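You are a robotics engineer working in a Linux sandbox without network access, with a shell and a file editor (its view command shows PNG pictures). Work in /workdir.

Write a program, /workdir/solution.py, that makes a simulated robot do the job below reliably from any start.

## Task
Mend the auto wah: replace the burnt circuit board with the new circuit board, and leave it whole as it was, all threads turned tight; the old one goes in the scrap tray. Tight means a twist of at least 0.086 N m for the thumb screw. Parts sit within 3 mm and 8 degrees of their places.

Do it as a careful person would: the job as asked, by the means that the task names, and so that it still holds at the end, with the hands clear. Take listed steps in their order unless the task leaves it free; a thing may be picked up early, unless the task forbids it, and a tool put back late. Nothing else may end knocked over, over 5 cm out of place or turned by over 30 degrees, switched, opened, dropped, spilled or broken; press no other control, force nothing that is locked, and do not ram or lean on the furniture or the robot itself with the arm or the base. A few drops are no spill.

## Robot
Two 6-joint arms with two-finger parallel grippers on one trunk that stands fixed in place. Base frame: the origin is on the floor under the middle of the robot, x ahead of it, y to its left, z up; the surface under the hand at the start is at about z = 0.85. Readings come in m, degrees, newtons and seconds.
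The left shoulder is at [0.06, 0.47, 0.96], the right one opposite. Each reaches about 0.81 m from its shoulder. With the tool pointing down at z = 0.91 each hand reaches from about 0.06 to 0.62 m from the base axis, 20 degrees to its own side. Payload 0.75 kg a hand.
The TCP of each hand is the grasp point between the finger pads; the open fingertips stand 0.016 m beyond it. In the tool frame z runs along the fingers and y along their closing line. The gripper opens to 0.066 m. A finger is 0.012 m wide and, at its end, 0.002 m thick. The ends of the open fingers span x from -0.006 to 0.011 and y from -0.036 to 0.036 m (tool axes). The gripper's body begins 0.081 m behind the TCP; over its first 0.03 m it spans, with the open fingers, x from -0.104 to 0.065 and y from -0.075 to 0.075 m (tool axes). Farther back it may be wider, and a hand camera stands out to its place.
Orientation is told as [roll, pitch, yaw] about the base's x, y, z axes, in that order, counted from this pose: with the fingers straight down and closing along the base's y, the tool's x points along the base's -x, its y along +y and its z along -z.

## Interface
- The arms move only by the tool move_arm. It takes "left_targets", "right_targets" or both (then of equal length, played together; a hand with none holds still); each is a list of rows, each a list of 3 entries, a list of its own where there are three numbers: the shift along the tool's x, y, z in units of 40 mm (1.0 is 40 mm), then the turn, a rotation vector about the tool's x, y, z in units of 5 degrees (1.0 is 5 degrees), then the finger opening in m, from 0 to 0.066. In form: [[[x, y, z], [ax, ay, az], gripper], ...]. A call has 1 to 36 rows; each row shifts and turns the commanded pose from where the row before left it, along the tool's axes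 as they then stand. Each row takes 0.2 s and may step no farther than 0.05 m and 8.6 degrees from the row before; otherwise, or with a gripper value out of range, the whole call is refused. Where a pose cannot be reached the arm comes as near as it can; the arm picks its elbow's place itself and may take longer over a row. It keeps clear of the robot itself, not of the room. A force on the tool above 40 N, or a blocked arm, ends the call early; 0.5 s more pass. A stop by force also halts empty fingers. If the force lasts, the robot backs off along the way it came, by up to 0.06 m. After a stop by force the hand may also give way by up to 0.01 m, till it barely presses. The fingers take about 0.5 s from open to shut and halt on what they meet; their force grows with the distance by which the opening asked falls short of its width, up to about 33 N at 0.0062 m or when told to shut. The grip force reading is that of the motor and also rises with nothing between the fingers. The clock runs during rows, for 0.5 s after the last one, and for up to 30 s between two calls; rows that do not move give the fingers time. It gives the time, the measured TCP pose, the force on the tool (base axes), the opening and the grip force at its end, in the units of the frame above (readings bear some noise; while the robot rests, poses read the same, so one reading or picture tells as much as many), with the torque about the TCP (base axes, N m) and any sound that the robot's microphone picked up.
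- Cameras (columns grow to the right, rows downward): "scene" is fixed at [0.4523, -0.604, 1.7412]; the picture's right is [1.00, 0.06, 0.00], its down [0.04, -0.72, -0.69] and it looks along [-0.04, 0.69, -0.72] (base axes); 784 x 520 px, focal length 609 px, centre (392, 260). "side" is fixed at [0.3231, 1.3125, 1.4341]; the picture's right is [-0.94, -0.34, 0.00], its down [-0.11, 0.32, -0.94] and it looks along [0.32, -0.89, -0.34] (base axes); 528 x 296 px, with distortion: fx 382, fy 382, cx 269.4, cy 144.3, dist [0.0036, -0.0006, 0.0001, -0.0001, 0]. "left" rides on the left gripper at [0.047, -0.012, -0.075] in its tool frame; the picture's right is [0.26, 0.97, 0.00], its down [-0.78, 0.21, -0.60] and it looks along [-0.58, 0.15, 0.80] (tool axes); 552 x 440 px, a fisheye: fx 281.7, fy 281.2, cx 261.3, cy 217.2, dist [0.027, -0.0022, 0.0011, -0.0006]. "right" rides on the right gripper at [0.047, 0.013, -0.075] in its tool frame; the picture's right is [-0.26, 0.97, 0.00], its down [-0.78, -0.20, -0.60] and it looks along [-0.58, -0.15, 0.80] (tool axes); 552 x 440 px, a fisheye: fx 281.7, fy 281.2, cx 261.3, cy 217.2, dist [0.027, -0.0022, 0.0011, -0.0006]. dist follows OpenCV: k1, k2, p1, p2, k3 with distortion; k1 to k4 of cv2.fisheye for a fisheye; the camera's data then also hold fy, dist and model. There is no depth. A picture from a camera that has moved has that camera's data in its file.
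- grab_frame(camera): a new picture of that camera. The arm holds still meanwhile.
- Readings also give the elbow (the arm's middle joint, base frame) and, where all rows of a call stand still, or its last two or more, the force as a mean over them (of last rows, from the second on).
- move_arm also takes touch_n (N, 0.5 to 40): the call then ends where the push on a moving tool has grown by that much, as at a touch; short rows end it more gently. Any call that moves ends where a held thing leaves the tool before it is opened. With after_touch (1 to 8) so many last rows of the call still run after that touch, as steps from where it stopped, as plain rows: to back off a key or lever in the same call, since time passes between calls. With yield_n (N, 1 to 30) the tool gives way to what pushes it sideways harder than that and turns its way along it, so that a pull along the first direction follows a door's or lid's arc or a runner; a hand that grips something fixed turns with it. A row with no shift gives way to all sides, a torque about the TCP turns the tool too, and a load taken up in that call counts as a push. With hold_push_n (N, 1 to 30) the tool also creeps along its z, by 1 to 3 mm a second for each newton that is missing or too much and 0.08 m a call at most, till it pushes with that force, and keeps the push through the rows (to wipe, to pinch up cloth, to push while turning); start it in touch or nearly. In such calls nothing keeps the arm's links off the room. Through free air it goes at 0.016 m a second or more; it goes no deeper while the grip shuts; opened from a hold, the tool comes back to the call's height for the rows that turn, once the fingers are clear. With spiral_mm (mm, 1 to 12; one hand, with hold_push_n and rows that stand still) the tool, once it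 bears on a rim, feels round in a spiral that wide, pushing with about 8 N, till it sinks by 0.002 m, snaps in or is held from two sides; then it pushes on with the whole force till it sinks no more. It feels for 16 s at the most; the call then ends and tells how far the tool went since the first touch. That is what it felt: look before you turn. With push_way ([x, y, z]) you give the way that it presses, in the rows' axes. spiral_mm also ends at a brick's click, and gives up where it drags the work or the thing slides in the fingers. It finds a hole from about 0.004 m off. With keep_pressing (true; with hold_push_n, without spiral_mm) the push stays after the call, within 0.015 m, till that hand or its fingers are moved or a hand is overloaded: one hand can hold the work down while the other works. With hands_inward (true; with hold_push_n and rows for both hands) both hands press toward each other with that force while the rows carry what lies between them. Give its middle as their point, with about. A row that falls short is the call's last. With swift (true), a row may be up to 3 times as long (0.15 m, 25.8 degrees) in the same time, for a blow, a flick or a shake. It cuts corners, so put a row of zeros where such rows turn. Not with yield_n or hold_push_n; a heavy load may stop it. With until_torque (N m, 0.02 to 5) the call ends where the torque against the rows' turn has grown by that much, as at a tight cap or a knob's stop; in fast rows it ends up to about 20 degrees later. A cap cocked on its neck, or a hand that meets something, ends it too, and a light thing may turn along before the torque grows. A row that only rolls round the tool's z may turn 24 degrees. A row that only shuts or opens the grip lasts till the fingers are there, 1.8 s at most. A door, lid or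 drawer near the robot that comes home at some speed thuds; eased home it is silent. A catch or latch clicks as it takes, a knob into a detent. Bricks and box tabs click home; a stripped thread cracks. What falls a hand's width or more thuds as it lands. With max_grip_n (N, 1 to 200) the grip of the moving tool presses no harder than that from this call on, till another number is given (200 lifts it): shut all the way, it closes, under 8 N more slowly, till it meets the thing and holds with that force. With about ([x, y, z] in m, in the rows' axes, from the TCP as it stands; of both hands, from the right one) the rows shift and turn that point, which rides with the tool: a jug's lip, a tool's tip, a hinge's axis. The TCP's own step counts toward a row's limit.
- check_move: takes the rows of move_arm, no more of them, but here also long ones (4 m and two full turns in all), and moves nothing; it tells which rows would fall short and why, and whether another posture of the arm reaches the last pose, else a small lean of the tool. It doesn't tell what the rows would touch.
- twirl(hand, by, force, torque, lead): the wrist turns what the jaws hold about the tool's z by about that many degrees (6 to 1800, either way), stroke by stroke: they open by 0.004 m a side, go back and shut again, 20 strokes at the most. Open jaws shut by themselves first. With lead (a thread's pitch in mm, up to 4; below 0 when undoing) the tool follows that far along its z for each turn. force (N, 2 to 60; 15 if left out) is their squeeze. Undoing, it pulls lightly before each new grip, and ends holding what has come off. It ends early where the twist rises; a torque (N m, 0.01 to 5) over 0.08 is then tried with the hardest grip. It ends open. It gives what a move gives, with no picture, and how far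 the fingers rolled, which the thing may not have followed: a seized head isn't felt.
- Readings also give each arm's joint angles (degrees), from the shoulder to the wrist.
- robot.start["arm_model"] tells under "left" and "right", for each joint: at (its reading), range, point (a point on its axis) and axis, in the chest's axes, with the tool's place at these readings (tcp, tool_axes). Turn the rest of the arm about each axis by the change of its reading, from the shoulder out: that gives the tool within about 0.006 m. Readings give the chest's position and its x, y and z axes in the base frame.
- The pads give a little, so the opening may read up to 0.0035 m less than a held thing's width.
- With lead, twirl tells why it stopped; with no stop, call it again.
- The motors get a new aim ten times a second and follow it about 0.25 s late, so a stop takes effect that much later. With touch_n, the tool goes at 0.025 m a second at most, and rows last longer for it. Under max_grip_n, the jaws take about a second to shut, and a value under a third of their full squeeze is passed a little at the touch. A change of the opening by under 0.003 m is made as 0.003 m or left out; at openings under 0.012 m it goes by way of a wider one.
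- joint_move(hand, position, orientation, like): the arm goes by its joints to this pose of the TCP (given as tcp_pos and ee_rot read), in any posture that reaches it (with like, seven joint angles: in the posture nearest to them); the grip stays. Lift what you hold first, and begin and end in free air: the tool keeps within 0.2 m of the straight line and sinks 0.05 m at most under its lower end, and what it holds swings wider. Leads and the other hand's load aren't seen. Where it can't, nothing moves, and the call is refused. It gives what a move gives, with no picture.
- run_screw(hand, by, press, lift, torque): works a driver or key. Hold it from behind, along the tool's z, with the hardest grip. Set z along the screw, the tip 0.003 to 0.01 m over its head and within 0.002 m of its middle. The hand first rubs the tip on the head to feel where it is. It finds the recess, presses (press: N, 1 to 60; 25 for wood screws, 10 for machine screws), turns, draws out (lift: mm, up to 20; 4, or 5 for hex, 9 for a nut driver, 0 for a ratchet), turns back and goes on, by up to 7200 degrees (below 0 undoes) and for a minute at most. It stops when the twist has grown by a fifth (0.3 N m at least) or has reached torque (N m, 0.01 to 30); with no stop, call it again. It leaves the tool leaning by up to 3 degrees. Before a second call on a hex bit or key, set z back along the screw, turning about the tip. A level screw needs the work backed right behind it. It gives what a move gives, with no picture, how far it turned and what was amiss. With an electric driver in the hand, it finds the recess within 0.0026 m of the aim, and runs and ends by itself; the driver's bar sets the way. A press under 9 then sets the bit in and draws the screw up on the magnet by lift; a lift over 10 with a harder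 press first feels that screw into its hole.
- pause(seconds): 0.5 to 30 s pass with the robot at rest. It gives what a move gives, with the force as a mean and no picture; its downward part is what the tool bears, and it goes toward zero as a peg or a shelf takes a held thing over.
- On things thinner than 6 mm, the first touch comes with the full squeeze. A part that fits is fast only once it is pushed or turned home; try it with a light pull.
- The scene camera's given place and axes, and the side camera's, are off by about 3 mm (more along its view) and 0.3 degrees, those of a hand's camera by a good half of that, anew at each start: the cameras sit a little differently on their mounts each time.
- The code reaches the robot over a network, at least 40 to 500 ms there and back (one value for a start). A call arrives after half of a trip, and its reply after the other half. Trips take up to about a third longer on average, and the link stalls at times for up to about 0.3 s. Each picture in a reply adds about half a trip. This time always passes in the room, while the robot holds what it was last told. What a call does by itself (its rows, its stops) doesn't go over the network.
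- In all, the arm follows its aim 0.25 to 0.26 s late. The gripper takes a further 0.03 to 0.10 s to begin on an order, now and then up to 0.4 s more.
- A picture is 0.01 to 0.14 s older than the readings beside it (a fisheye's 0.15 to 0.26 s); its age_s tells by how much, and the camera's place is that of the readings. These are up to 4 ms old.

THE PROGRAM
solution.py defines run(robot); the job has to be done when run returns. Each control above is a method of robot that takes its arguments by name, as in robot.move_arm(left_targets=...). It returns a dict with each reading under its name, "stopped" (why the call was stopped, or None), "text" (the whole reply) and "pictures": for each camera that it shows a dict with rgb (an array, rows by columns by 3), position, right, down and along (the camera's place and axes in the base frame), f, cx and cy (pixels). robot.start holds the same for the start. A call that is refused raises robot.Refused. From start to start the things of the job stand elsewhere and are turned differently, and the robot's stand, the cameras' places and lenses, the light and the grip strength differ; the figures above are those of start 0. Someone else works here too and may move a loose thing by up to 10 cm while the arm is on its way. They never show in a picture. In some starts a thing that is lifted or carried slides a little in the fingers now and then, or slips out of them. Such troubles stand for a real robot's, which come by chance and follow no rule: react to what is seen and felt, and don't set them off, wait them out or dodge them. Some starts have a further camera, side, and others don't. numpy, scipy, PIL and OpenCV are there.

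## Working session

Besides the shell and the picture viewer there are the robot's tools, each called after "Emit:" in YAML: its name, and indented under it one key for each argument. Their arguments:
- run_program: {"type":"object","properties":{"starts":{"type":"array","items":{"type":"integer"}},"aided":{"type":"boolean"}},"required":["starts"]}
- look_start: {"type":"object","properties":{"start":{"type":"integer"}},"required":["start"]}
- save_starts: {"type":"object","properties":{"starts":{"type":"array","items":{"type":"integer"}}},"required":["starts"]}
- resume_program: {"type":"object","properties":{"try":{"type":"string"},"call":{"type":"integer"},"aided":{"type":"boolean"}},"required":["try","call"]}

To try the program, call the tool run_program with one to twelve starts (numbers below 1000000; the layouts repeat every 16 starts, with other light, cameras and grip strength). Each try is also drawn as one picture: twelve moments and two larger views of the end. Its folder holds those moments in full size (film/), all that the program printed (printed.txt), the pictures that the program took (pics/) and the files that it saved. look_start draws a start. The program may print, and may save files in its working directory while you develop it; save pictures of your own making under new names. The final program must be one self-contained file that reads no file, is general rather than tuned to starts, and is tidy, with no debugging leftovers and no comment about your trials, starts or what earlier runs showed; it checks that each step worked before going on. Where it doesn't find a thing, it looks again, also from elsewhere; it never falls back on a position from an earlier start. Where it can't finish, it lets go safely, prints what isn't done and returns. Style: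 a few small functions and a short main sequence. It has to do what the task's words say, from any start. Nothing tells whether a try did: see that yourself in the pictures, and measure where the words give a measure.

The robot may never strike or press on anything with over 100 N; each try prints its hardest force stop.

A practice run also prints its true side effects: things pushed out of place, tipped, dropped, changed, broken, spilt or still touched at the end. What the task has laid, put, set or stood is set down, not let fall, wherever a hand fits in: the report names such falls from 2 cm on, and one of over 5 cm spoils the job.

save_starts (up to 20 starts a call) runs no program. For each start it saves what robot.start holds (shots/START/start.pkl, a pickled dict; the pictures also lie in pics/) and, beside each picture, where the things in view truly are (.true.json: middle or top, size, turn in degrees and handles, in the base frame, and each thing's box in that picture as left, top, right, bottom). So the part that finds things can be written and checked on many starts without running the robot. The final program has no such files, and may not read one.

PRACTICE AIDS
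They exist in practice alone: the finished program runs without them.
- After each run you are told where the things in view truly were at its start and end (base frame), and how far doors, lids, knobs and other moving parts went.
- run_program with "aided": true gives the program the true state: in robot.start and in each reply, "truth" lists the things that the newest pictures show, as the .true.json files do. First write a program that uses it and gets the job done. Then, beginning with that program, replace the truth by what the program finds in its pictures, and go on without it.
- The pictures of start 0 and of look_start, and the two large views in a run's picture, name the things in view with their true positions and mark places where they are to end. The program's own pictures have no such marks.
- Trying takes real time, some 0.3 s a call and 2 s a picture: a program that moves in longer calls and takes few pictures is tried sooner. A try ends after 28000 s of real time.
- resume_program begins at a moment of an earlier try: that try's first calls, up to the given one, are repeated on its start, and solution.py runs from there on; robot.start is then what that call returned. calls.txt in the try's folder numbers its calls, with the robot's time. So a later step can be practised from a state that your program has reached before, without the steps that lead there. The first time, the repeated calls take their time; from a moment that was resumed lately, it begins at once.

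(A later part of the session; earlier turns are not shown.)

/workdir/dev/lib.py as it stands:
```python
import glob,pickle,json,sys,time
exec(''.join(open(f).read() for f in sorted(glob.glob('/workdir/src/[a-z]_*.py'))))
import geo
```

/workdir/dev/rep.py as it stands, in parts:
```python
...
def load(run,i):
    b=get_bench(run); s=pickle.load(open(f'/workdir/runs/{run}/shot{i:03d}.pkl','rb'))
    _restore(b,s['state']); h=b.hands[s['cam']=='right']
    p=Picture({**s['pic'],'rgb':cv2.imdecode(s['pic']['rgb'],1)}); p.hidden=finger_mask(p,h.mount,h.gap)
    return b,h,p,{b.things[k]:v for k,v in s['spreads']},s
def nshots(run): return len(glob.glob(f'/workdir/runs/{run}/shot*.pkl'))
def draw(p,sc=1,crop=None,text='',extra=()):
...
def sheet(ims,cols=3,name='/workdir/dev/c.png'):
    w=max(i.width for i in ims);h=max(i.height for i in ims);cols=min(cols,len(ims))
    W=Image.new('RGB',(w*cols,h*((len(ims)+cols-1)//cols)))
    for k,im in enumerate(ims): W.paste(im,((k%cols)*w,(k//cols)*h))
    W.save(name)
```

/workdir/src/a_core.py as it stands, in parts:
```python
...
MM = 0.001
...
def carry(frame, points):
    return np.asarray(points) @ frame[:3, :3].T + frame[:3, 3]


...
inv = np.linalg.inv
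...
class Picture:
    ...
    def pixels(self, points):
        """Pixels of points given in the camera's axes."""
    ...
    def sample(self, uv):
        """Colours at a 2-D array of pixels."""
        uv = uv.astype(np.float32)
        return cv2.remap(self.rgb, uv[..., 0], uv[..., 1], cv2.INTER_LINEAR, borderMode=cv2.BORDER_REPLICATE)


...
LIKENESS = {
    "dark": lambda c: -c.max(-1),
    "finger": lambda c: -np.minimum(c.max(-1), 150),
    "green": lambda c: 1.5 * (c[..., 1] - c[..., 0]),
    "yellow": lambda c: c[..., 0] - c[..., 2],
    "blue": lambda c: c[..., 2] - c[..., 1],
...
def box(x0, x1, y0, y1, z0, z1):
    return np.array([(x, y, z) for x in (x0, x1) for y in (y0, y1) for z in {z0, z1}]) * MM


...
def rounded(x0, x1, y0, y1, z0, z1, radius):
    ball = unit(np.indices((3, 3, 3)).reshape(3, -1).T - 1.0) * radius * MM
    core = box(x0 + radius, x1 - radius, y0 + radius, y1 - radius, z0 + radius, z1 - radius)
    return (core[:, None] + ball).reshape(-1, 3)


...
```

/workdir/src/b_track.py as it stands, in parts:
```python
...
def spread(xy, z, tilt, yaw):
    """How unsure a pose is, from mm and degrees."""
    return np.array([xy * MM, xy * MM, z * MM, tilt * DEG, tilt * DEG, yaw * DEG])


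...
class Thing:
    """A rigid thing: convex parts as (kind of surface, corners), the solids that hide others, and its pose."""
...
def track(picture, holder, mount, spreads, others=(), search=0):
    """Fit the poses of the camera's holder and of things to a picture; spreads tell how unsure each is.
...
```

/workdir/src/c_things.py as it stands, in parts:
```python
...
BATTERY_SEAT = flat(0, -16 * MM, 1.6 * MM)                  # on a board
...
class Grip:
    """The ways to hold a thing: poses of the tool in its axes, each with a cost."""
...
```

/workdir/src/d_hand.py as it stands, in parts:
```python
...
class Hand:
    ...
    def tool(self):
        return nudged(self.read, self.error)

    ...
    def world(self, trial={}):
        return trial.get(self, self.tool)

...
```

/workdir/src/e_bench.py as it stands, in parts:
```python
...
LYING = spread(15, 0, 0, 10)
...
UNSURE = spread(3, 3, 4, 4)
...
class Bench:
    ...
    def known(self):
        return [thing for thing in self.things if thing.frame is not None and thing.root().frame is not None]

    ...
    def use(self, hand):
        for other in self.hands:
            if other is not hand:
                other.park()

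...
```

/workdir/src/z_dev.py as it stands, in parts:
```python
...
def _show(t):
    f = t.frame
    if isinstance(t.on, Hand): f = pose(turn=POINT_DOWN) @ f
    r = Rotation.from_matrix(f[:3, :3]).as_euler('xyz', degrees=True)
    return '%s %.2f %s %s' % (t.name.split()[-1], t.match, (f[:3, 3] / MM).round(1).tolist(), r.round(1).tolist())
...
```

View /workdir/dev/c.png

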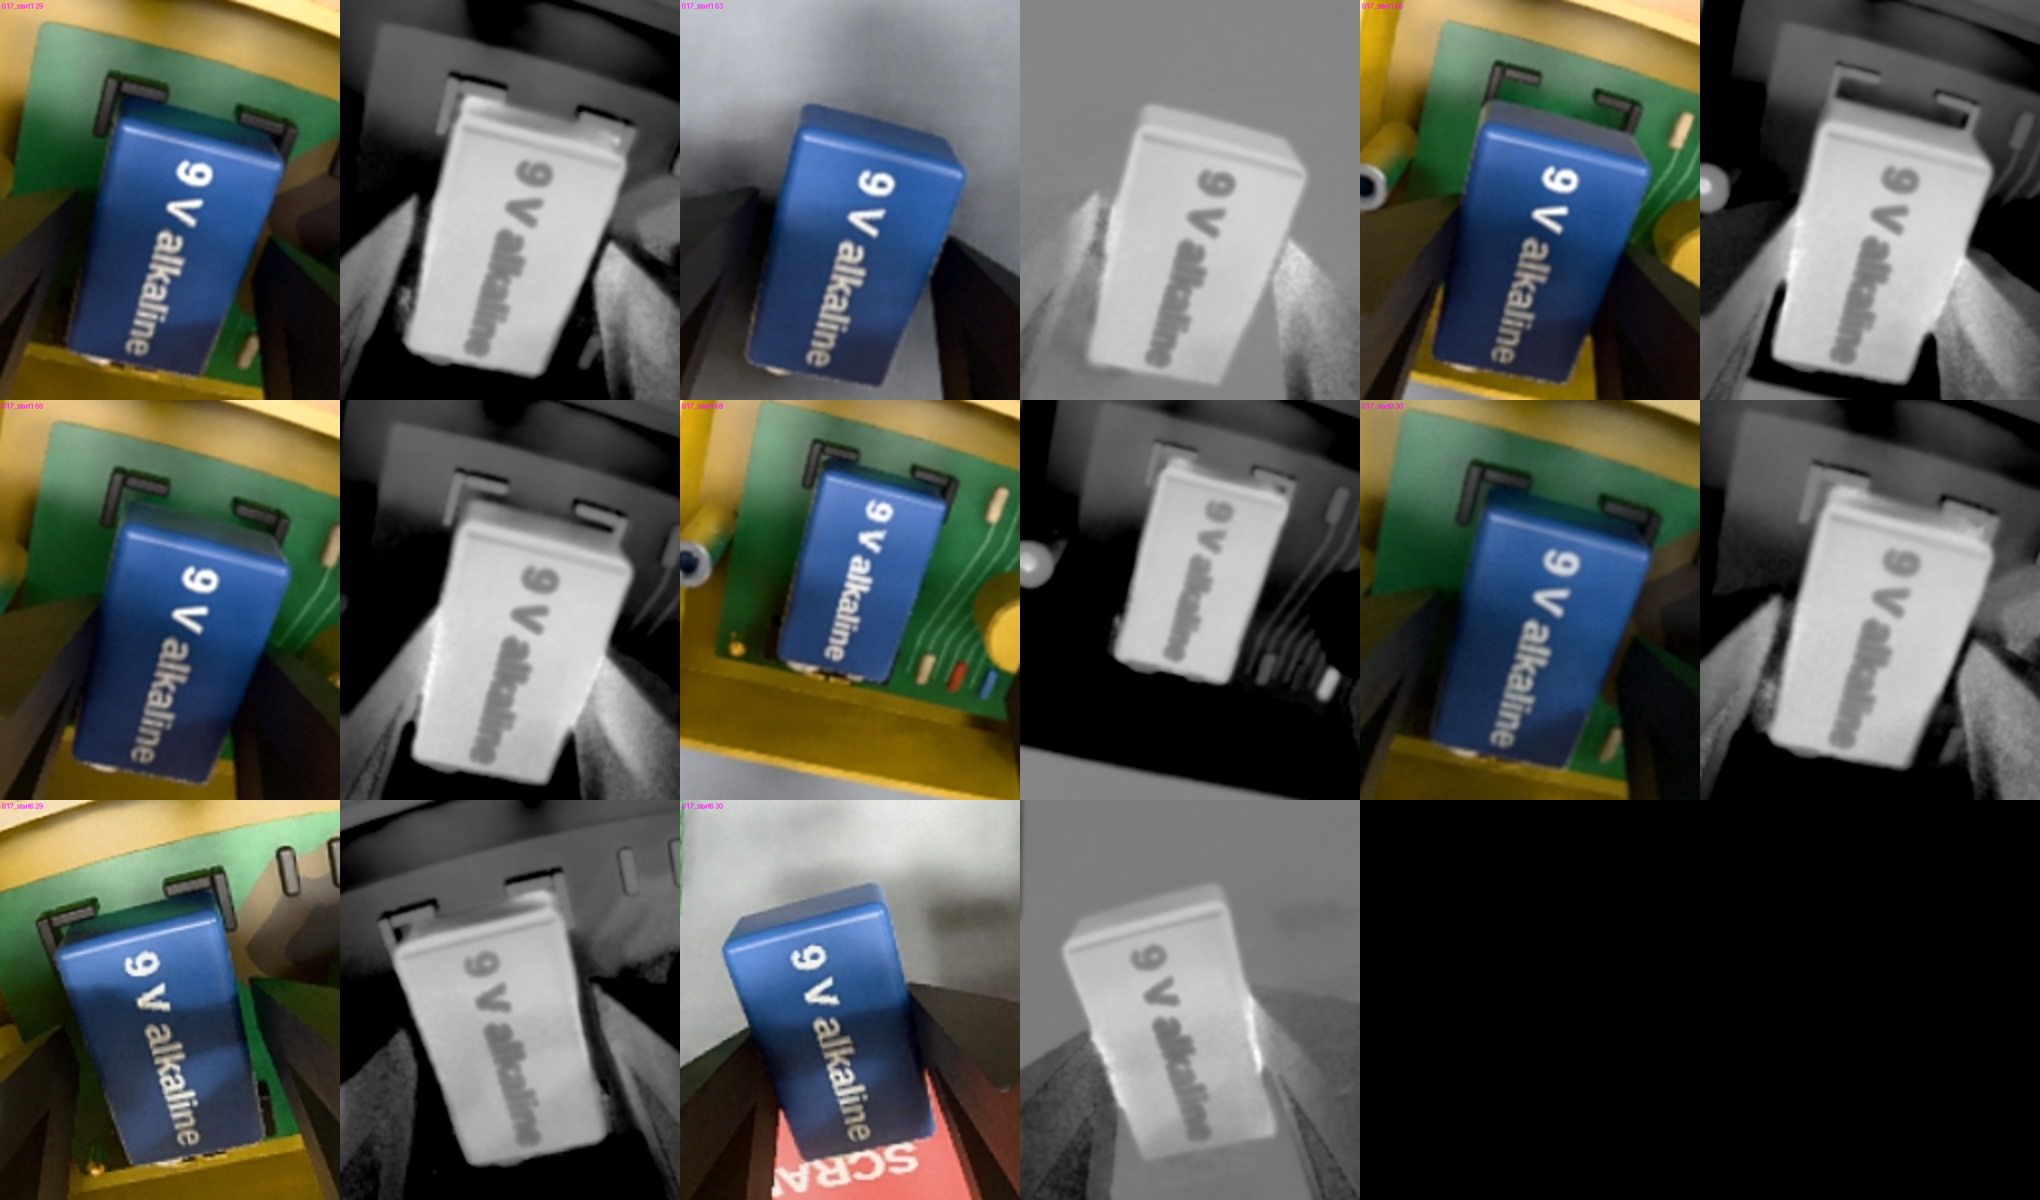

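```bash
cd /workdir && cat > dev/t_bat.py <<'E'
exec(open('/workdir/dev/rep.py').read())
import matplotlib; matplotlib.use('Agg'); import matplotlib.pyplot as plt
fig,ax=plt.subplots(4,4,figsize=(18,12))
for row,run in enumerate(['017_start1','017_start3','017_start6','017_start9']):
  for i in range(20,36):
    b,h,p,sp,s=load(run,i)
    if b.battery.on is not b.old or b.battery not in sp: continue
    b.battery.frame=BATTERY_SEAT; sp={k:v for k,v in sp.items() if k is not b.battery}
    poses=track(p,h,h.mount,{h:spread(3,2,.5,2),**sp},b.known(),20)
    cam=h.world(poses)@h.mount; T=inv(cam)@b.battery.world(poses)
    eye=inv(T)[:3,3]; print(run,i,(eye/MM).round(),b.old.match)
    t=np.arange(-6,6,.1)
    for col,(pts) in enumerate([[[(-24+u,y,17.3) for u in t] for y in np.arange(-4,4.1,1)],[[(20+u,y,17.3) for u in t] for y in np.arange(-1,1.1,1)],
                                [[(x,13+u,17.3) for u in t] for x in np.arange(-20,-12,1)],[[(x,-13+u,17.3) for u in t] for x in np.arange(-20,-12,1)]]):
        c=p.sample(p.pixels(carry(T,np.array(pts)*MM))).mean(0)
        l,=ax[row,col].plot(t,c[:,2]-c[:,1]); ax[row,col].plot(t,c[:,2],':',color=l.get_color()); ax[row,col].plot(t,100*np.log((c[:,2]+10)/(c[:,1]+10)),'--',color=l.get_color()); ax[row,col].grid(True)
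plt.tight_layout(); plt.savefig('/workdir/dev/c.png',dpi=90)
E
python3 dev/t_bat.py
```

```text
Traceback (most recent call last):
  File "/workdir/dev/t_bat.py", line 2, in <module>
    import matplotlib; matplotlib.use('Agg'); import matplotlib.pyplot as plt
    ^^^^^^^^^^^^^^^^^
ModuleNotFoundError: No module named 'matplotlib'
```

View /workdir/dev/c.png

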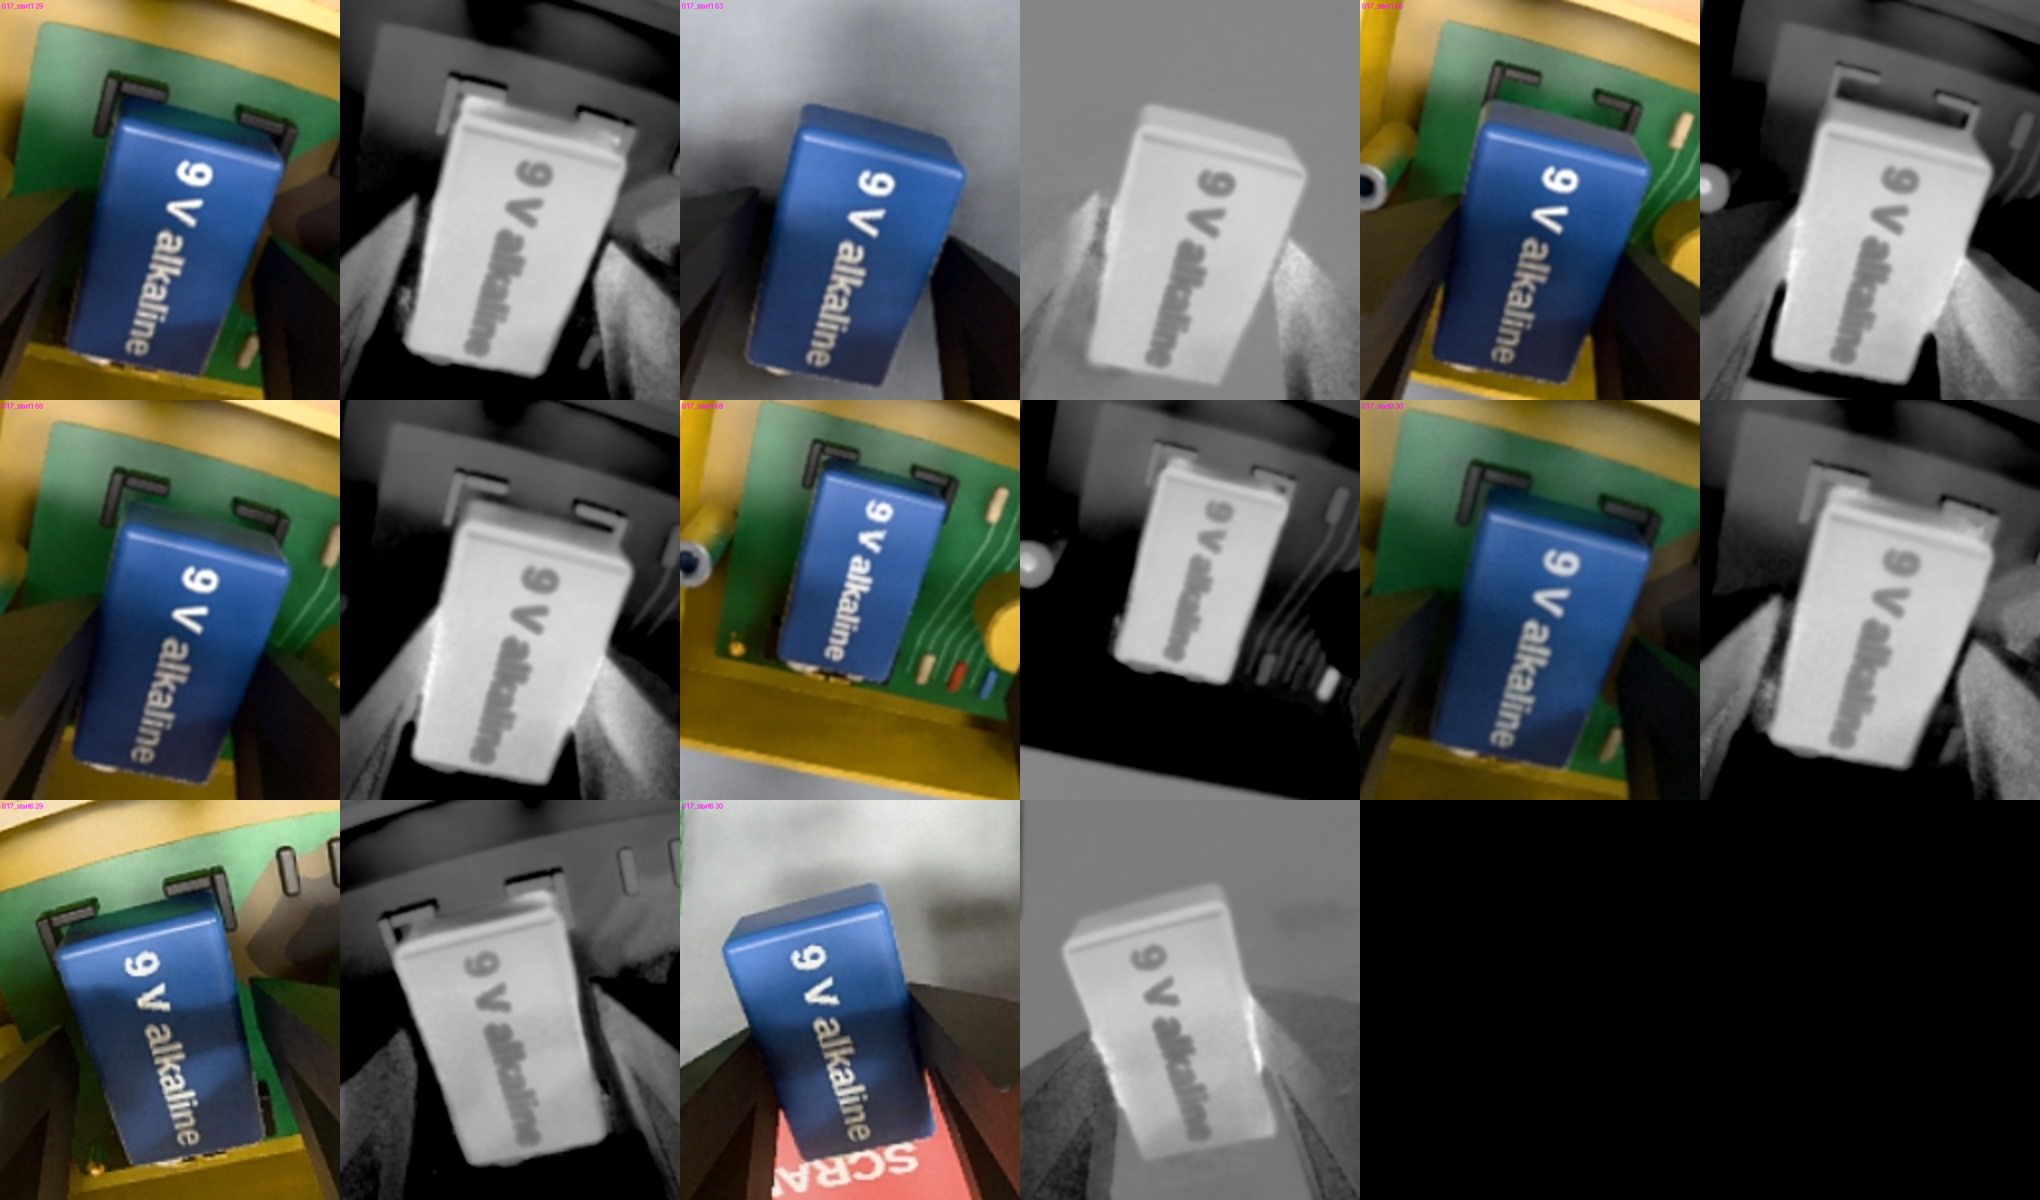

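```bash
cd /workdir && cat > dev/t_bat.py <<'E'
exec(open('/workdir/dev/rep.py').read())
for row,run in enumerate(['017_start1','017_start3','017_start6','017_start9']):
  for i in range(20,36):
    b,h,p,sp,s=load(run,i)
    if b.battery.on is not b.old or b.battery not in sp: continue
    b.battery.frame=BATTERY_SEAT; sp={k:v for k,v in sp.items() if k is not b.battery}
    poses=track(p,h,h.mount,{h:spread(3,2,.5,2),**sp},b.known(),20)
    cam=h.world(poses)@h.mount; T=inv(cam)@b.battery.world(poses)
    eye=inv(T)[:3,3]; out=''
    t=np.arange(-3,3,.05);Z=17
    for col,(pts) in enumerate([[[(-24-u,y,Z) for u in t] for y in np.arange(-6,6.1,1)],[[(20+u,y,Z) for u in t] for y in np.arange(-1,1.1,1)],
                                [[(x,13+u,Z) for u in t] for x in np.arange(-20,-12,1)],[[(x,-13-u,Z) for u in t] for x in np.arange(-20,-12,1)]]):
        c=p.sample(p.pixels(carry(T,np.array(pts)*MM))).mean(0)
        out+=' |'
        for f in (c[:,2]-c[:,1],c[:,2],100*np.log((c[:,2]+10)/(c[:,1]+10))):
            d=f[:-16]-f[16:]; k=np.argmax(d); out+=' %5.2f(%2d)'%(t[k+8],d[k])
    print(run[-1],i,(eye/MM).round(),out)
E
python3 dev/t_bat.py
```

```text
1 27 [-46. -12. 162.]  |  0.45(27) -0.35(56)  0.80(26) |  0.60(26)  0.15(46)  0.95(69) | -0.00(33) -0.10(57)  0.55(28) | -0.10(33) -0.95(46)  0.10(28)
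1 28 [-45. -13. 113.]  |  0.45(32)  0.15(55)  0.85(28) |  0.20(33) -0.05(32)  0.25(80) | -0.15(42) -0.25(74)  0.35(45) | -0.05(43) -0.25(47)  0.20(59)
1 29 [-45. -12.  96.]  |  0.55(33)  0.30(55)  0.85(26) | -0.00(43) -0.30(22) -0.10(62) | -0.25(47) -0.25(81)  0.20(55) | -0.10(48) -0.10(50)  0.20(77)
3 27 [-44. -13. 163.]  |  0.30(37) -0.20(63)  0.60(25) |  0.25(35)  0.15(62)  1.10(56) |  0.25(40)  0.10(75)  0.70(25) | -0.35(39) -1.10(58) -0.25(27)
3 28 [-44. -13. 111.]  |  0.35(41)  0.10(69)  0.65(28) |  1.25(33)  0.25(40)  0.70(65) | -0.10(50) -0.15(87)  0.30(39) | -0.30(48) -0.80(54) -0.05(55)
3 29 [-42. -15.  95.]  |  0.45(45)  0.20(74)  0.75(30) | -0.05(50) -0.20(40) -0.05(78) | -0.25(54) -0.25(91)  0.10(40) | -0.15(55)  0.30(48) -0.00(69)
6 27 [-47.  12. 165.]  |  0.25(39) -0.30(66)  0.60(32) |  0.15(31)  0.10(63)  1.00(47) |  0.75(37)  0.50(56)  1.05(23) | -0.85(34) -1.10(50) -0.50(24)
6 28 [-45.  11. 116.]  |  0.35(46)  0.10(72)  0.65(40) |  1.00(39)  0.15(68)  0.45(62) |  0.65(52)  0.55(83)  0.90(45) | -0.85(43) -0.80(84) -0.35(69)
6 29 [-45.  12.  98.]  |  0.40(45)  0.15(72)  0.65(42) |  0.20(44) -0.00(40)  0.20(76) |  0.70(57)  0.65(80)  0.95(67) | -1.00(32) -1.05(60) -0.45(96)
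9 28 [-42. -13. 163.]  |  0.35(26) -0.45(46)  0.70(25) |  0.95(27)  0.50(44)  1.25(61) |  0.75(29)  0.55(51)  1.20(24) | -0.75(28) -1.70(37) -0.60(23)
9 29 [-41. -13. 113.]  |  0.35(28) -0.05(48)  0.65(28) |  1.25(26)  0.30(33)  0.95(89) |  0.55(33)  0.30(60)  1.00(36) | -0.65(36) -1.50(35) -0.55(41)
9 30 [-44. -12.  96.]  |  0.40(28)  0.15(48)  0.70(26) | -0.05(34) -2.60(22)  0.25(67) |  0.35(36)  0.30(65)  0.80(45) | -0.60(41) -0.65(42) -0.35(63)
```

```bash
cd /workdir && cat > dev/t_bat.py <<'E'
exec(open('/workdir/dev/rep.py').read())
LIKENESS['hue']=lambda c: 100*np.log((c[...,2]+10)/(c[...,1]+10))
def mk():
    body = box(-24, 20, -12.9, 12.9, 0, 17)
    grip = Grip(25.4, 35, {(0, 0, 5): 0}, {0: 0, 180: 0.5})
    parts=[("blue", box(-24.4,20.1,-12.9,12.9,17,17))]
    if len(sys.argv)>1: parts+=[('hue',rounded(-24.4, 20.3, -13.3, 13.3, 0, 17.4, 1.5))]
    return Thing("battery", parts, [body], (56, 56), 0, grip)
make_battery=mk
for run in ['017_start1','017_start3','017_start6','017_start9']:
  for i in range(20,nshots(run)+1):
    b,h,p,sp,s=load(run,i)
    if b.battery not in sp: continue
    on=b.battery.on
    sp[b.battery]=UNSURE if on is not None else LYING
    if isinstance(on,Thing): b.battery.frame=BATTERY_SEAT
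    if isinstance(on,Hand): b.battery.frame=inv(b.battery.grip.tools[0])
    poses=track(p,h,h.mount,{h:spread(1.5,1.5,.25,.5),**sp},b.known(),14)
    b.battery.frame=poses[b.battery]
    print(run[-1],i,'held' if isinstance(on,Hand) else 'seat' if on else 'mat ',_show(b.battery), '%.0f'%(h.tool[2,3]/MM))
E
python3 dev/t_bat.py > /tmp/a; python3 dev/t_bat.py 1 > /tmp/b; paste /tmp/a /tmp/b | sed 's/battery //g' | cut -c1-150
```

```text
1 27 seat 1.00 [-0.4, -15.6, 2.1] [1.1, 0.6, 0.2] 972	1 27 seat 0.88 [1.5, -15.1, 2.8] [3.2, -4.8, -0.5] 972
1 28 seat 1.00 [0.1, -16.3, 1.8] [-0.8, -0.6, 0.1] 924	1 28 seat 0.79 [0.5, -15.5, 1.6] [1.5, -1.5, -0.4] 924
1 29 seat 0.95 [0.0, -16.1, 1.0] [-0.5, -0.0, -0.0] 907	1 29 seat 0.75 [0.4, -15.4, 0.9] [1.8, -0.7, -0.1] 907
1 30 held 0.72 [-1.4, -0.3, -21.6] [-0.4, -0.2, -0.4] 977	1 30 held 0.62 [-0.5, -0.3, -23.0] [-1.2, -0.1, -1.1] 977
1 31 mat  0.95 [512.7, 265.0, 850.0] [0.0, 0.0, 0.1] 902	1 31 mat  0.78 [512.9, 265.0, 850.0] [0.0, 0.0, -0.0] 902
1 61 mat  1.00 [512.2, 264.5, 850.0] [0.0, 0.0, -0.8] 974	1 61 mat  0.87 [512.4, 264.6, 850.0] [0.0, 0.0, -0.9] 974
1 62 mat  0.75 [513.0, 265.0, 850.0] [0.0, 0.0, -0.1] 889	1 62 mat  0.68 [513.1, 265.1, 850.0] [0.0, 0.0, -0.3] 889
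1 63 mat  0.40 [512.6, 265.0, 850.0] [0.0, 0.0, -0.1] 870	1 63 mat  0.52 [513.6, 265.3, 850.0] [0.0, 0.0, -0.2] 870
1 64 held 0.42 [-2.2, 0.2, -20.5] [-0.3, 0.9, 0.8] 969	1 64 held 0.45 [-2.2, -0.3, -20.5] [-0.7, 1.0, -0.5] 969
1 65 held 0.96 [-2.2, -0.2, -19.6] [-0.7, 0.4, 0.5] 935	1 65 held 0.75 [-1.8, 0.2, -19.6] [0.3, -0.7, 0.6] 935
1 66 held 1.00 [-2.2, -0.2, -19.7] [-0.5, 0.3, 0.3] 915	1 66 held 0.76 [-1.6, 0.7, -19.9] [1.9, -0.7, 0.6] 915
1 67 held 1.00 [-2.1, -0.2, -19.9] [-0.5, 0.7, 0.2] 905	1 67 held 0.81 [-1.4, 0.6, -20.4] [1.5, -0.6, 0.1] 905
1 68 seat 0.98 [0.2, -15.9, 1.6] [0.2, -0.2, 0.1] 939	1 68 seat 0.80 [0.6, -16.2, 2.5] [-0.6, -1.7, -0.4] 939
1 69 seat 1.00 [-0.1, -15.9, 2.0] [0.6, 0.3, 0.3] 965	1 69 seat 0.82 [1.2, -15.5, 2.8] [2.2, -3.7, -0.4] 965
1 70 seat 0.95 [0.3, -15.9, 1.3] [0.7, -0.6, 0.2] 923	1 70 seat 0.81 [0.9, -15.5, 1.2] [2.4, -1.8, -0.3] 923
1 71 seat 0.78 [0.3, -16.0, 0.8] [-0.0, -0.3, 0.1] 906	1 71 seat 0.71 [0.5, -15.5, 0.8] [1.9, -0.7, 0.0] 906
1 72 held 0.32 [-2.1, -0.0, -20.2] [0.1, 0.7, 0.4] 969	1 72 held 0.40 [-2.4, -0.4, -21.5] [-0.3, 2.7, -0.9] 969
1 73 held 1.00 [-2.6, 0.0, -20.3] [0.9, 2.1, 0.3] 935	1 73 held 0.76 [-2.0, 0.3, -20.1] [1.3, 0.4, 0.4] 935
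1 74 held 1.00 [-2.5, 0.0, -20.5] [0.8, 2.1, 0.2] 918	1 74 held 0.81 [-2.0, 0.4, -20.0] [2.1, 0.7, 0.3] 918
1 75 held 1.00 [-2.3, 0.1, -20.8] [0.8, 2.0, 0.1] 906	1 75 held 0.84 [-1.9, 0.7, -20.9] [2.5, 1.1, 0.2] 906
1 76 seat 0.98 [-0.7, -15.3, 1.7] [0.0, -0.2, 0.2] 942	1 76 seat 0.80 [0.2, -15.0, 2.3] [1.6, -2.7, -0.3] 942
1 77 seat 1.00 [-0.9, -15.2, 1.8] [0.2, 1.0, -0.0] 977	1 77 seat 0.90 [-0.0, -14.8, 2.1] [1.8, -1.8, -0.2] 977
1 78 seat 0.93 [-0.8, -15.3, 1.2] [0.4, 0.6, 0.1] 926	1 78 seat 0.80 [1.1, -14.7, 1.1] [2.2, -4.5, -0.8] 926
1 79 seat 0.81 [-0.2, -16.9, 2.5] [-4.7, -1.4, -0.6] 906	1 79 seat 0.65 [1.0, -15.2, 1.1] [0.5, -4.3, -0.9] 906
1 80 held 0.75 [-4.3, -0.1, -22.4] [-0.2, -2.7, -0.2] 968	1 80 held 0.69 [-2.0, 0.9, -25.5] [1.6, 4.3, 0.8] 968
1 81 held 1.00 [-4.3, -0.0, -21.6] [0.7, -3.4, -0.3] 937	1 81 held 0.80 [-4.2, -0.3, -20.4] [-0.0, -4.4, -0.3] 937
1 82 held 1.00 [-4.3, 0.0, -21.7] [0.8, -3.3, -0.3] 919	1 82 held 0.66 [-3.6, -0.3, -20.8] [0.1, -5.7, -0.7] 919
1 83 held 1.00 [-4.2, 0.1, -21.8] [1.2, -3.0, -0.6] 910	1 83 held 0.63 [-2.2, 0.9, -23.2] [2.4, 1.8, 0.8] 910
1 84 seat 0.98 [-0.6, -15.4, 1.7] [1.0, -0.2, -0.4] 945	1 84 seat 0.77 [0.1, -15.6, 2.7] [0.5, -2.5, -0.7] 945
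1 85 seat 1.00 [-0.7, -15.4, 2.1] [0.6, 0.4, -0.5] 977	1 85 seat 0.84 [0.3, -14.8, 2.4] [2.8, -2.9, -0.8] 977
1 86 seat 1.00 [-0.6, -15.2, 1.3] [1.4, 0.3, -0.5] 927	1 86 seat 0.79 [1.4, -14.9, 1.5] [2.7, -5.2, -1.5] 927
1 87 seat 0.85 [-0.5, -16.4, 1.7] [-2.0, -0.4, -0.9] 907	1 87 seat 0.74 [0.1, -15.8, 1.4] [-0.3, -1.6, -1.0] 907
1 88 held 0.71 [-5.1, -0.1, -22.4] [-0.2, -1.6, -0.1] 968	1 88 held 0.64 [-4.8, -0.0, -22.9] [0.5, -1.8, -0.8] 968
1 89 held 1.00 [-5.0, 0.0, -21.8] [0.8, -2.4, -0.2] 935	1 89 held 0.73 [-4.5, 0.5, -22.1] [2.0, -3.2, -0.2] 935
1 90 held 1.00 [-5.0, 0.0, -21.9] [0.6, -2.3, -0.3] 917	1 90 held 0.64 [-2.8, 0.8, -23.3] [2.0, 2.6, 0.9] 917
1 91 held 1.00 [-5.0, -0.1, -22.0] [0.0, -2.0, -0.2] 909	1 91 held 0.66 [-2.7, 0.7, -23.0] [2.2, 1.1, 0.5] 909
1 92 seat 1.00 [-0.8, -15.3, 1.6] [0.7, 0.5, 0.1] 944	1 92 seat 0.77 [1.1, -14.8, 2.3] [2.7, -5.1, -0.8] 944
3 27 seat 1.00 [-0.2, -15.6, 1.8] [0.4, 0.7, 0.1] 975	3 27 seat 0.85 [1.7, -14.9, 2.0] [2.9, -5.0, -0.6] 975
3 28 seat 0.93 [0.4, -16.1, 1.2] [-1.3, -0.6, 0.1] 923	3 28 seat 0.83 [1.1, -15.3, 1.0] [1.3, -2.3, -0.5] 923
3 29 seat 0.95 [0.2, -16.3, 1.1] [-1.7, -0.1, -0.0] 907	3 29 seat 0.75 [0.9, -15.2, 0.5] [1.8, -1.6, -0.0] 907
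3 30 held 1.00 [-1.9, -0.5, -21.9] [-1.3, 0.6, -0.5] 967	3 30 held 0.68 [-1.5, -0.0, -22.7] [0.1, 0.4, -0.7] 967
3 31 mat  1.00 [463.2, 215.8, 850.0] [0.0, 0.0, 0.4] 903	3 31 mat  0.81 [463.3, 215.9, 850.0] [0.0, 0.0, 0.3] 903
3 50 mat  1.00 [461.9, 216.0, 850.0] [0.0, 0.0, -0.4] 976	3 50 mat  0.89 [462.1, 216.0, 850.0] [0.0, 0.0, -0.3] 976
3 51 mat  0.84 [462.4, 216.8, 850.0] [0.0, 0.0, 0.2] 889	3 51 mat  0.74 [462.6, 216.9, 850.0] [0.0, 0.0, 0.3] 889
3 52 mat  0.57 [462.4, 216.4, 850.0] [0.0, 0.0, 0.1] 872	3 52 mat  0.46 [462.5, 216.8, 850.0] [0.0, 0.0, 0.9] 872
3 53 held 0.60 [-1.7, 0.1, -21.4] [-0.2, 0.9, 0.3] 969	3 53 held 0.48 [-1.8, -0.3, -21.3] [-0.6, 1.1, -0.7] 969
3 54 held 1.00 [-1.7, -0.3, -20.6] [-0.8, 0.4, 0.2] 933	3 54 held 0.85 [-1.3, -0.0, -20.3] [0.3, -0.7, 0.2] 933
3 55 held 1.00 [-1.5, -0.3, -20.9] [-0.9, 0.1, 0.0] 916	3 55 held 0.69 [-0.9, -0.1, -20.7] [0.1, -1.6, -0.4] 916
3 56 held 0.88 [-1.5, -0.3, -21.0] [-1.1, 0.3, -0.0] 906	3 56 held 0.69 [-0.8, 0.3, -21.1] [1.3, -1.3, -0.6] 906
3 57 seat 0.98 [-0.4, -15.7, 1.1] [-0.5, 0.2, 0.4] 939	3 57 seat 0.76 [0.2, -15.6, 1.8] [-0.1, -1.7, -0.1] 939
3 58 seat 1.00 [-0.9, -15.5, 1.7] [0.2, 1.1, 0.2] 975	3 58 seat 0.82 [0.6, -15.4, 2.3] [0.6, -3.7, -0.6] 975
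3 59 seat 0.98 [-0.4, -15.7, 0.9] [-0.2, 0.1, 0.2] 922	3 59 seat 0.77 [1.0, -15.0, 0.9] [2.4, -3.5, -0.8] 922
3 60 seat 1.00 [-0.4, -15.6, 0.7] [0.0, 0.5, 0.2] 924	3 60 seat 0.80 [1.0, -15.1, 0.7] [1.9, -3.2, -0.7] 924
3 61 seat 0.93 [-0.3, -15.9, 0.8] [-0.6, -0.2, 0.0] 905	3 61 seat 0.73 [0.0, -15.7, 0.8] [0.2, -0.8, -0.2] 905
3 62 held 0.69 [-4.3, 0.3, -19.9] [0.3, -0.5, -0.4] 969	3 62 held 0.50 [-4.4, -0.3, -20.0] [-0.6, -0.0, -1.4] 969
3 63 held 1.00 [-4.4, -0.2, -19.2] [-0.3, -0.8, -0.6] 932	3 63 held 0.62 [-1.2, 0.7, -21.8] [-0.6, -1.1, -0.7] 932
3 64 held 1.00 [-4.2, -0.1, -19.5] [-0.3, -0.9, -0.6] 917	3 64 held 0.65 [-3.5, 0.4, -19.8] [1.3, -2.6, -1.4] 917
3 65 held 1.00 [-5.4, -0.1, -18.7] [-0.7, 8.1, 0.0] 906	3 65 held 0.81 [-4.6, 0.6, -19.6] [0.8, 6.9, -0.3] 906
3 66 seat 1.00 [0.7, -16.2, 1.2] [0.1, 0.4, 0.1] 938	3 66 seat 0.87 [1.8, -14.9, 0.5] [4.1, -2.2, -0.5] 938
3 67 seat 1.00 [0.5, -16.0, 1.6] [0.9, 0.6, 0.0] 972	3 67 seat 0.89 [2.0, -15.9, 2.1] [1.2, -4.3, -1.0] 972
3 68 seat 0.98 [0.9, -16.6, 1.3] [-1.2, -0.4, -0.0] 923	3 68 seat 0.82 [1.5, -15.5, 0.7] [2.4, -1.7, -0.5] 923
3 69 seat 0.95 [0.5, -16.8, 1.1] [-1.6, 0.5, -0.2] 905	3 69 seat 0.77 [1.4, -15.6, 0.1] [2.3, -1.1, -0.4] 905
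3 70 held 0.65 [-4.3, 0.3, -20.0] [0.0, 0.8, 0.6] 971	3 70 held 0.45 [-4.7, -0.3, -20.0] [-1.0, 1.9, -0.6] 971
3 71 held 1.00 [-4.7, -0.4, -19.2] [-1.2, 1.4, 0.3] 935	3 71 held 0.82 [-4.0, 0.3, -19.4] [1.0, -0.1, 0.1] 935
3 72 held 1.00 [-4.4, -0.3, -19.5] [-1.2, 0.7, 0.1] 920	3 72 held 0.68 [-4.1, -0.1, -19.2] [-0.6, -0.1, 0.2] 920
3 73 held 1.00 [-5.3, -0.1, -19.3] [-1.1, 8.0, -0.0] 909	3 73 held 0.63 [-4.2, 0.8, -20.1] [1.5, 6.1, -0.8] 909
3 74 seat 0.82 [-1.1, -17.2, 4.8] [-1.4, 0.0, -1.5] 939	3 74 seat 0.84 [-3.4, -16.8, 4.7] [-0.3, 5.7, -1.3] 939
3 75 seat 1.00 [-3.7, -15.9, 2.6] [2.2, 7.0, -1.1] 977	3 75 seat 0.86 [-3.2, -15.0, 3.0] [5.1, 5.8, -1.6] 977
3 76 seat 0.80 [-1.2, -17.7, 5.7] [-2.0, -0.4, -2.1] 932	3 76 seat 0.83 [-3.1, -15.0, 3.1] [4.8, 6.0, -1.6] 932
6 27 seat 1.00 [-0.3, -15.4, 2.0] [-0.3, 0.6, -0.4] 974	6 27 seat 0.85 [1.8, -16.0, 2.4] [-2.7, -5.5, 0.1] 974
6 28 seat 0.95 [0.9, -15.5, 1.9] [-0.6, -2.5, -0.4] 925	6 28 seat 0.78 [0.9, -16.1, 1.9] [-2.5, -2.3, -0.2] 925
6 29 seat 0.93 [0.4, -15.4, 1.0] [-0.0, -0.5, -0.4] 907	6 29 seat 0.69 [0.9, -15.9, 0.9] [-1.8, -1.6, -0.1] 907
6 30 held 0.70 [-2.9, -0.0, -22.3] [0.4, 0.8, 0.0] 967	6 30 held 0.50 [-2.5, -0.2, -22.6] [-0.4, 0.1, 0.3] 967
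6 31 mat  1.00 [342.3, -173.8, 850.0] [0.0, 0.0, -0.0] 907	6 31 mat  0.81 [342.4, -173.9, 850.0] [0.0, 0.0, -0.1] 907
9 28 seat 0.95 [-0.3, -15.1, 2.2] [0.9, 0.0, -0.0] 971	9 28 seat 0.88 [1.2, -14.9, 2.8] [1.8, -4.8, -0.7] 971
9 29 seat 0.89 [0.3, -15.4, 1.5] [0.1, -0.4, -0.1] 923	9 29 seat 0.80 [0.9, -14.6, 1.4] [2.9, -2.0, -0.5] 923
9 30 seat 0.76 [-0.1, -15.8, 1.4] [-0.7, 0.4, -0.2] 907	9 30 seat 0.69 [0.8, -14.7, 0.9] [2.6, -1.5, -0.5] 907
9 31 held 0.74 [-2.4, -0.4, -24.2] [-0.8, -0.2, -0.4] 974	9 31 held 0.54 [-1.9, -0.1, -25.2] [0.3, 1.0, -0.7] 974
9 32 mat  0.80 [468.5, 320.5, 850.0] [0.0, 0.0, 0.9] 911	9 32 mat  0.74 [469.1, 320.7, 850.0] [0.0, 0.0, 0.8] 911
```

```bash
cd /workdir && cat > dev/t_bat2.py <<'E'
exec(open('/workdir/dev/rep.py').read())
def mk():
    body = box(-24, 20, -12.9, 12.9, 0, 17)
    grip = Grip(25.4, 35, {(0, 0, 5): 0}, {0: 0, 180: 0.5})
    parts=[("blue", box(-24.4,20.1,-12.9,12.9,17,17))]
    return Thing("battery", parts, [body], (56, 56), 0, grip)
make_battery=mk
ims=[]
for run,i in [('017_start1',63),('017_start1',64),('017_start1',72),('017_start3',52),('017_start3',53),('017_start9',31)]:
    b,h,p,sp,s=load(run,i)
    on=b.battery.on
    sp[b.battery]=UNSURE if on is not None else LYING
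    if isinstance(on,Hand): b.battery.frame=inv(b.battery.grip.tools[0])
    poses=track(p,h,h.mount,{h:spread(1.5,1.5,.25,.5),**sp},b.known(),14)
    ims.append(draw(p,2.4,(180,50,350,250),f'{run} {i}'))
    T=inv(h.world(poses)@h.mount)@b.battery.world(poses)
    t=np.arange(-5,5,.5)
    c=p.sample(p.pixels(carry(T,np.array([[(-24.4-u,y,17) for u in t] for y in np.arange(-6,6.1,1)])*MM))).mean(0)
    print(run,i); print(c.T.round().astype(int))
sheet(ims,3)
E
python3 dev/t_bat2.py
```

```text
017_start1 63
[[103  71  56  54  57  75  97  89  59  42  43  51  52  51  49  51  70  95 103 106]
 [138 112 101 101 103 115 132 127 103  85  77  76  74  72  70  70  83 102 107 110]
 [191 175 170 172 173 182 195 191 169 147 127 117 112 108 105 102 104 112 113 115]]
017_start1 64
[[113  86  65  61  63  78  99  89  65  50  57  72  78  79  81  83  84  73  72  78]
 [146 125 110 109 110 121 138 131 113  99  95  99 102 102 103 105 100  78  70  75]
 [199 188 180 183 185 193 207 202 186 168 152 145 143 144 144 143 130  93  73  76]]
017_start1 72
[[110  80  62  60  63  84 110  91  65  52  58  70  74  75  76  78  81  77  68  72]
 [144 121 108 108 110 125 146 133 114 101  96  99 100 101 102 103 103  91  70  70]
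 [198 185 180 182 184 196 214 203 187 170 155 148 146 146 147 147 144 118  80  71]]
017_start3 52
[[110  88  66  61  61  68  91  89  63  43  45  59  60  59  57  65  96 108 111 114]
 [156 138 120 117 117 122 141 140 119  98  89  90  88  85  83  88 115 126 128 132]
 [218 210 201 202 203 206 221 221 201 175 150 137 129 125 121 120 136 140 142 145]]
017_start3 53
[[113  92  69  66  67  76  99  92  68  51  58  79  85  87  89  92  94 109 132 150]
 [157 141 123 122 124 132 152 147 129 112 107 115 117 118 119 119 115 127 152 172]
 [216 212 205 209 213 219 237 235 220 198 176 168 165 165 165 159 141 145 169 192]]
017_start9 31
[[ 96  75  61  58  61  74  82  71  52  44  53  62  66  69  76  97 119 125 126 127]
 [130 115 104 103 105 115 122 114  98  87  86  88  91  93  97 113 131 135 136 137]
 [182 173 168 169 171 179 185 179 163 146 134 129 129 130 129 135 141 141 141 142]]
```

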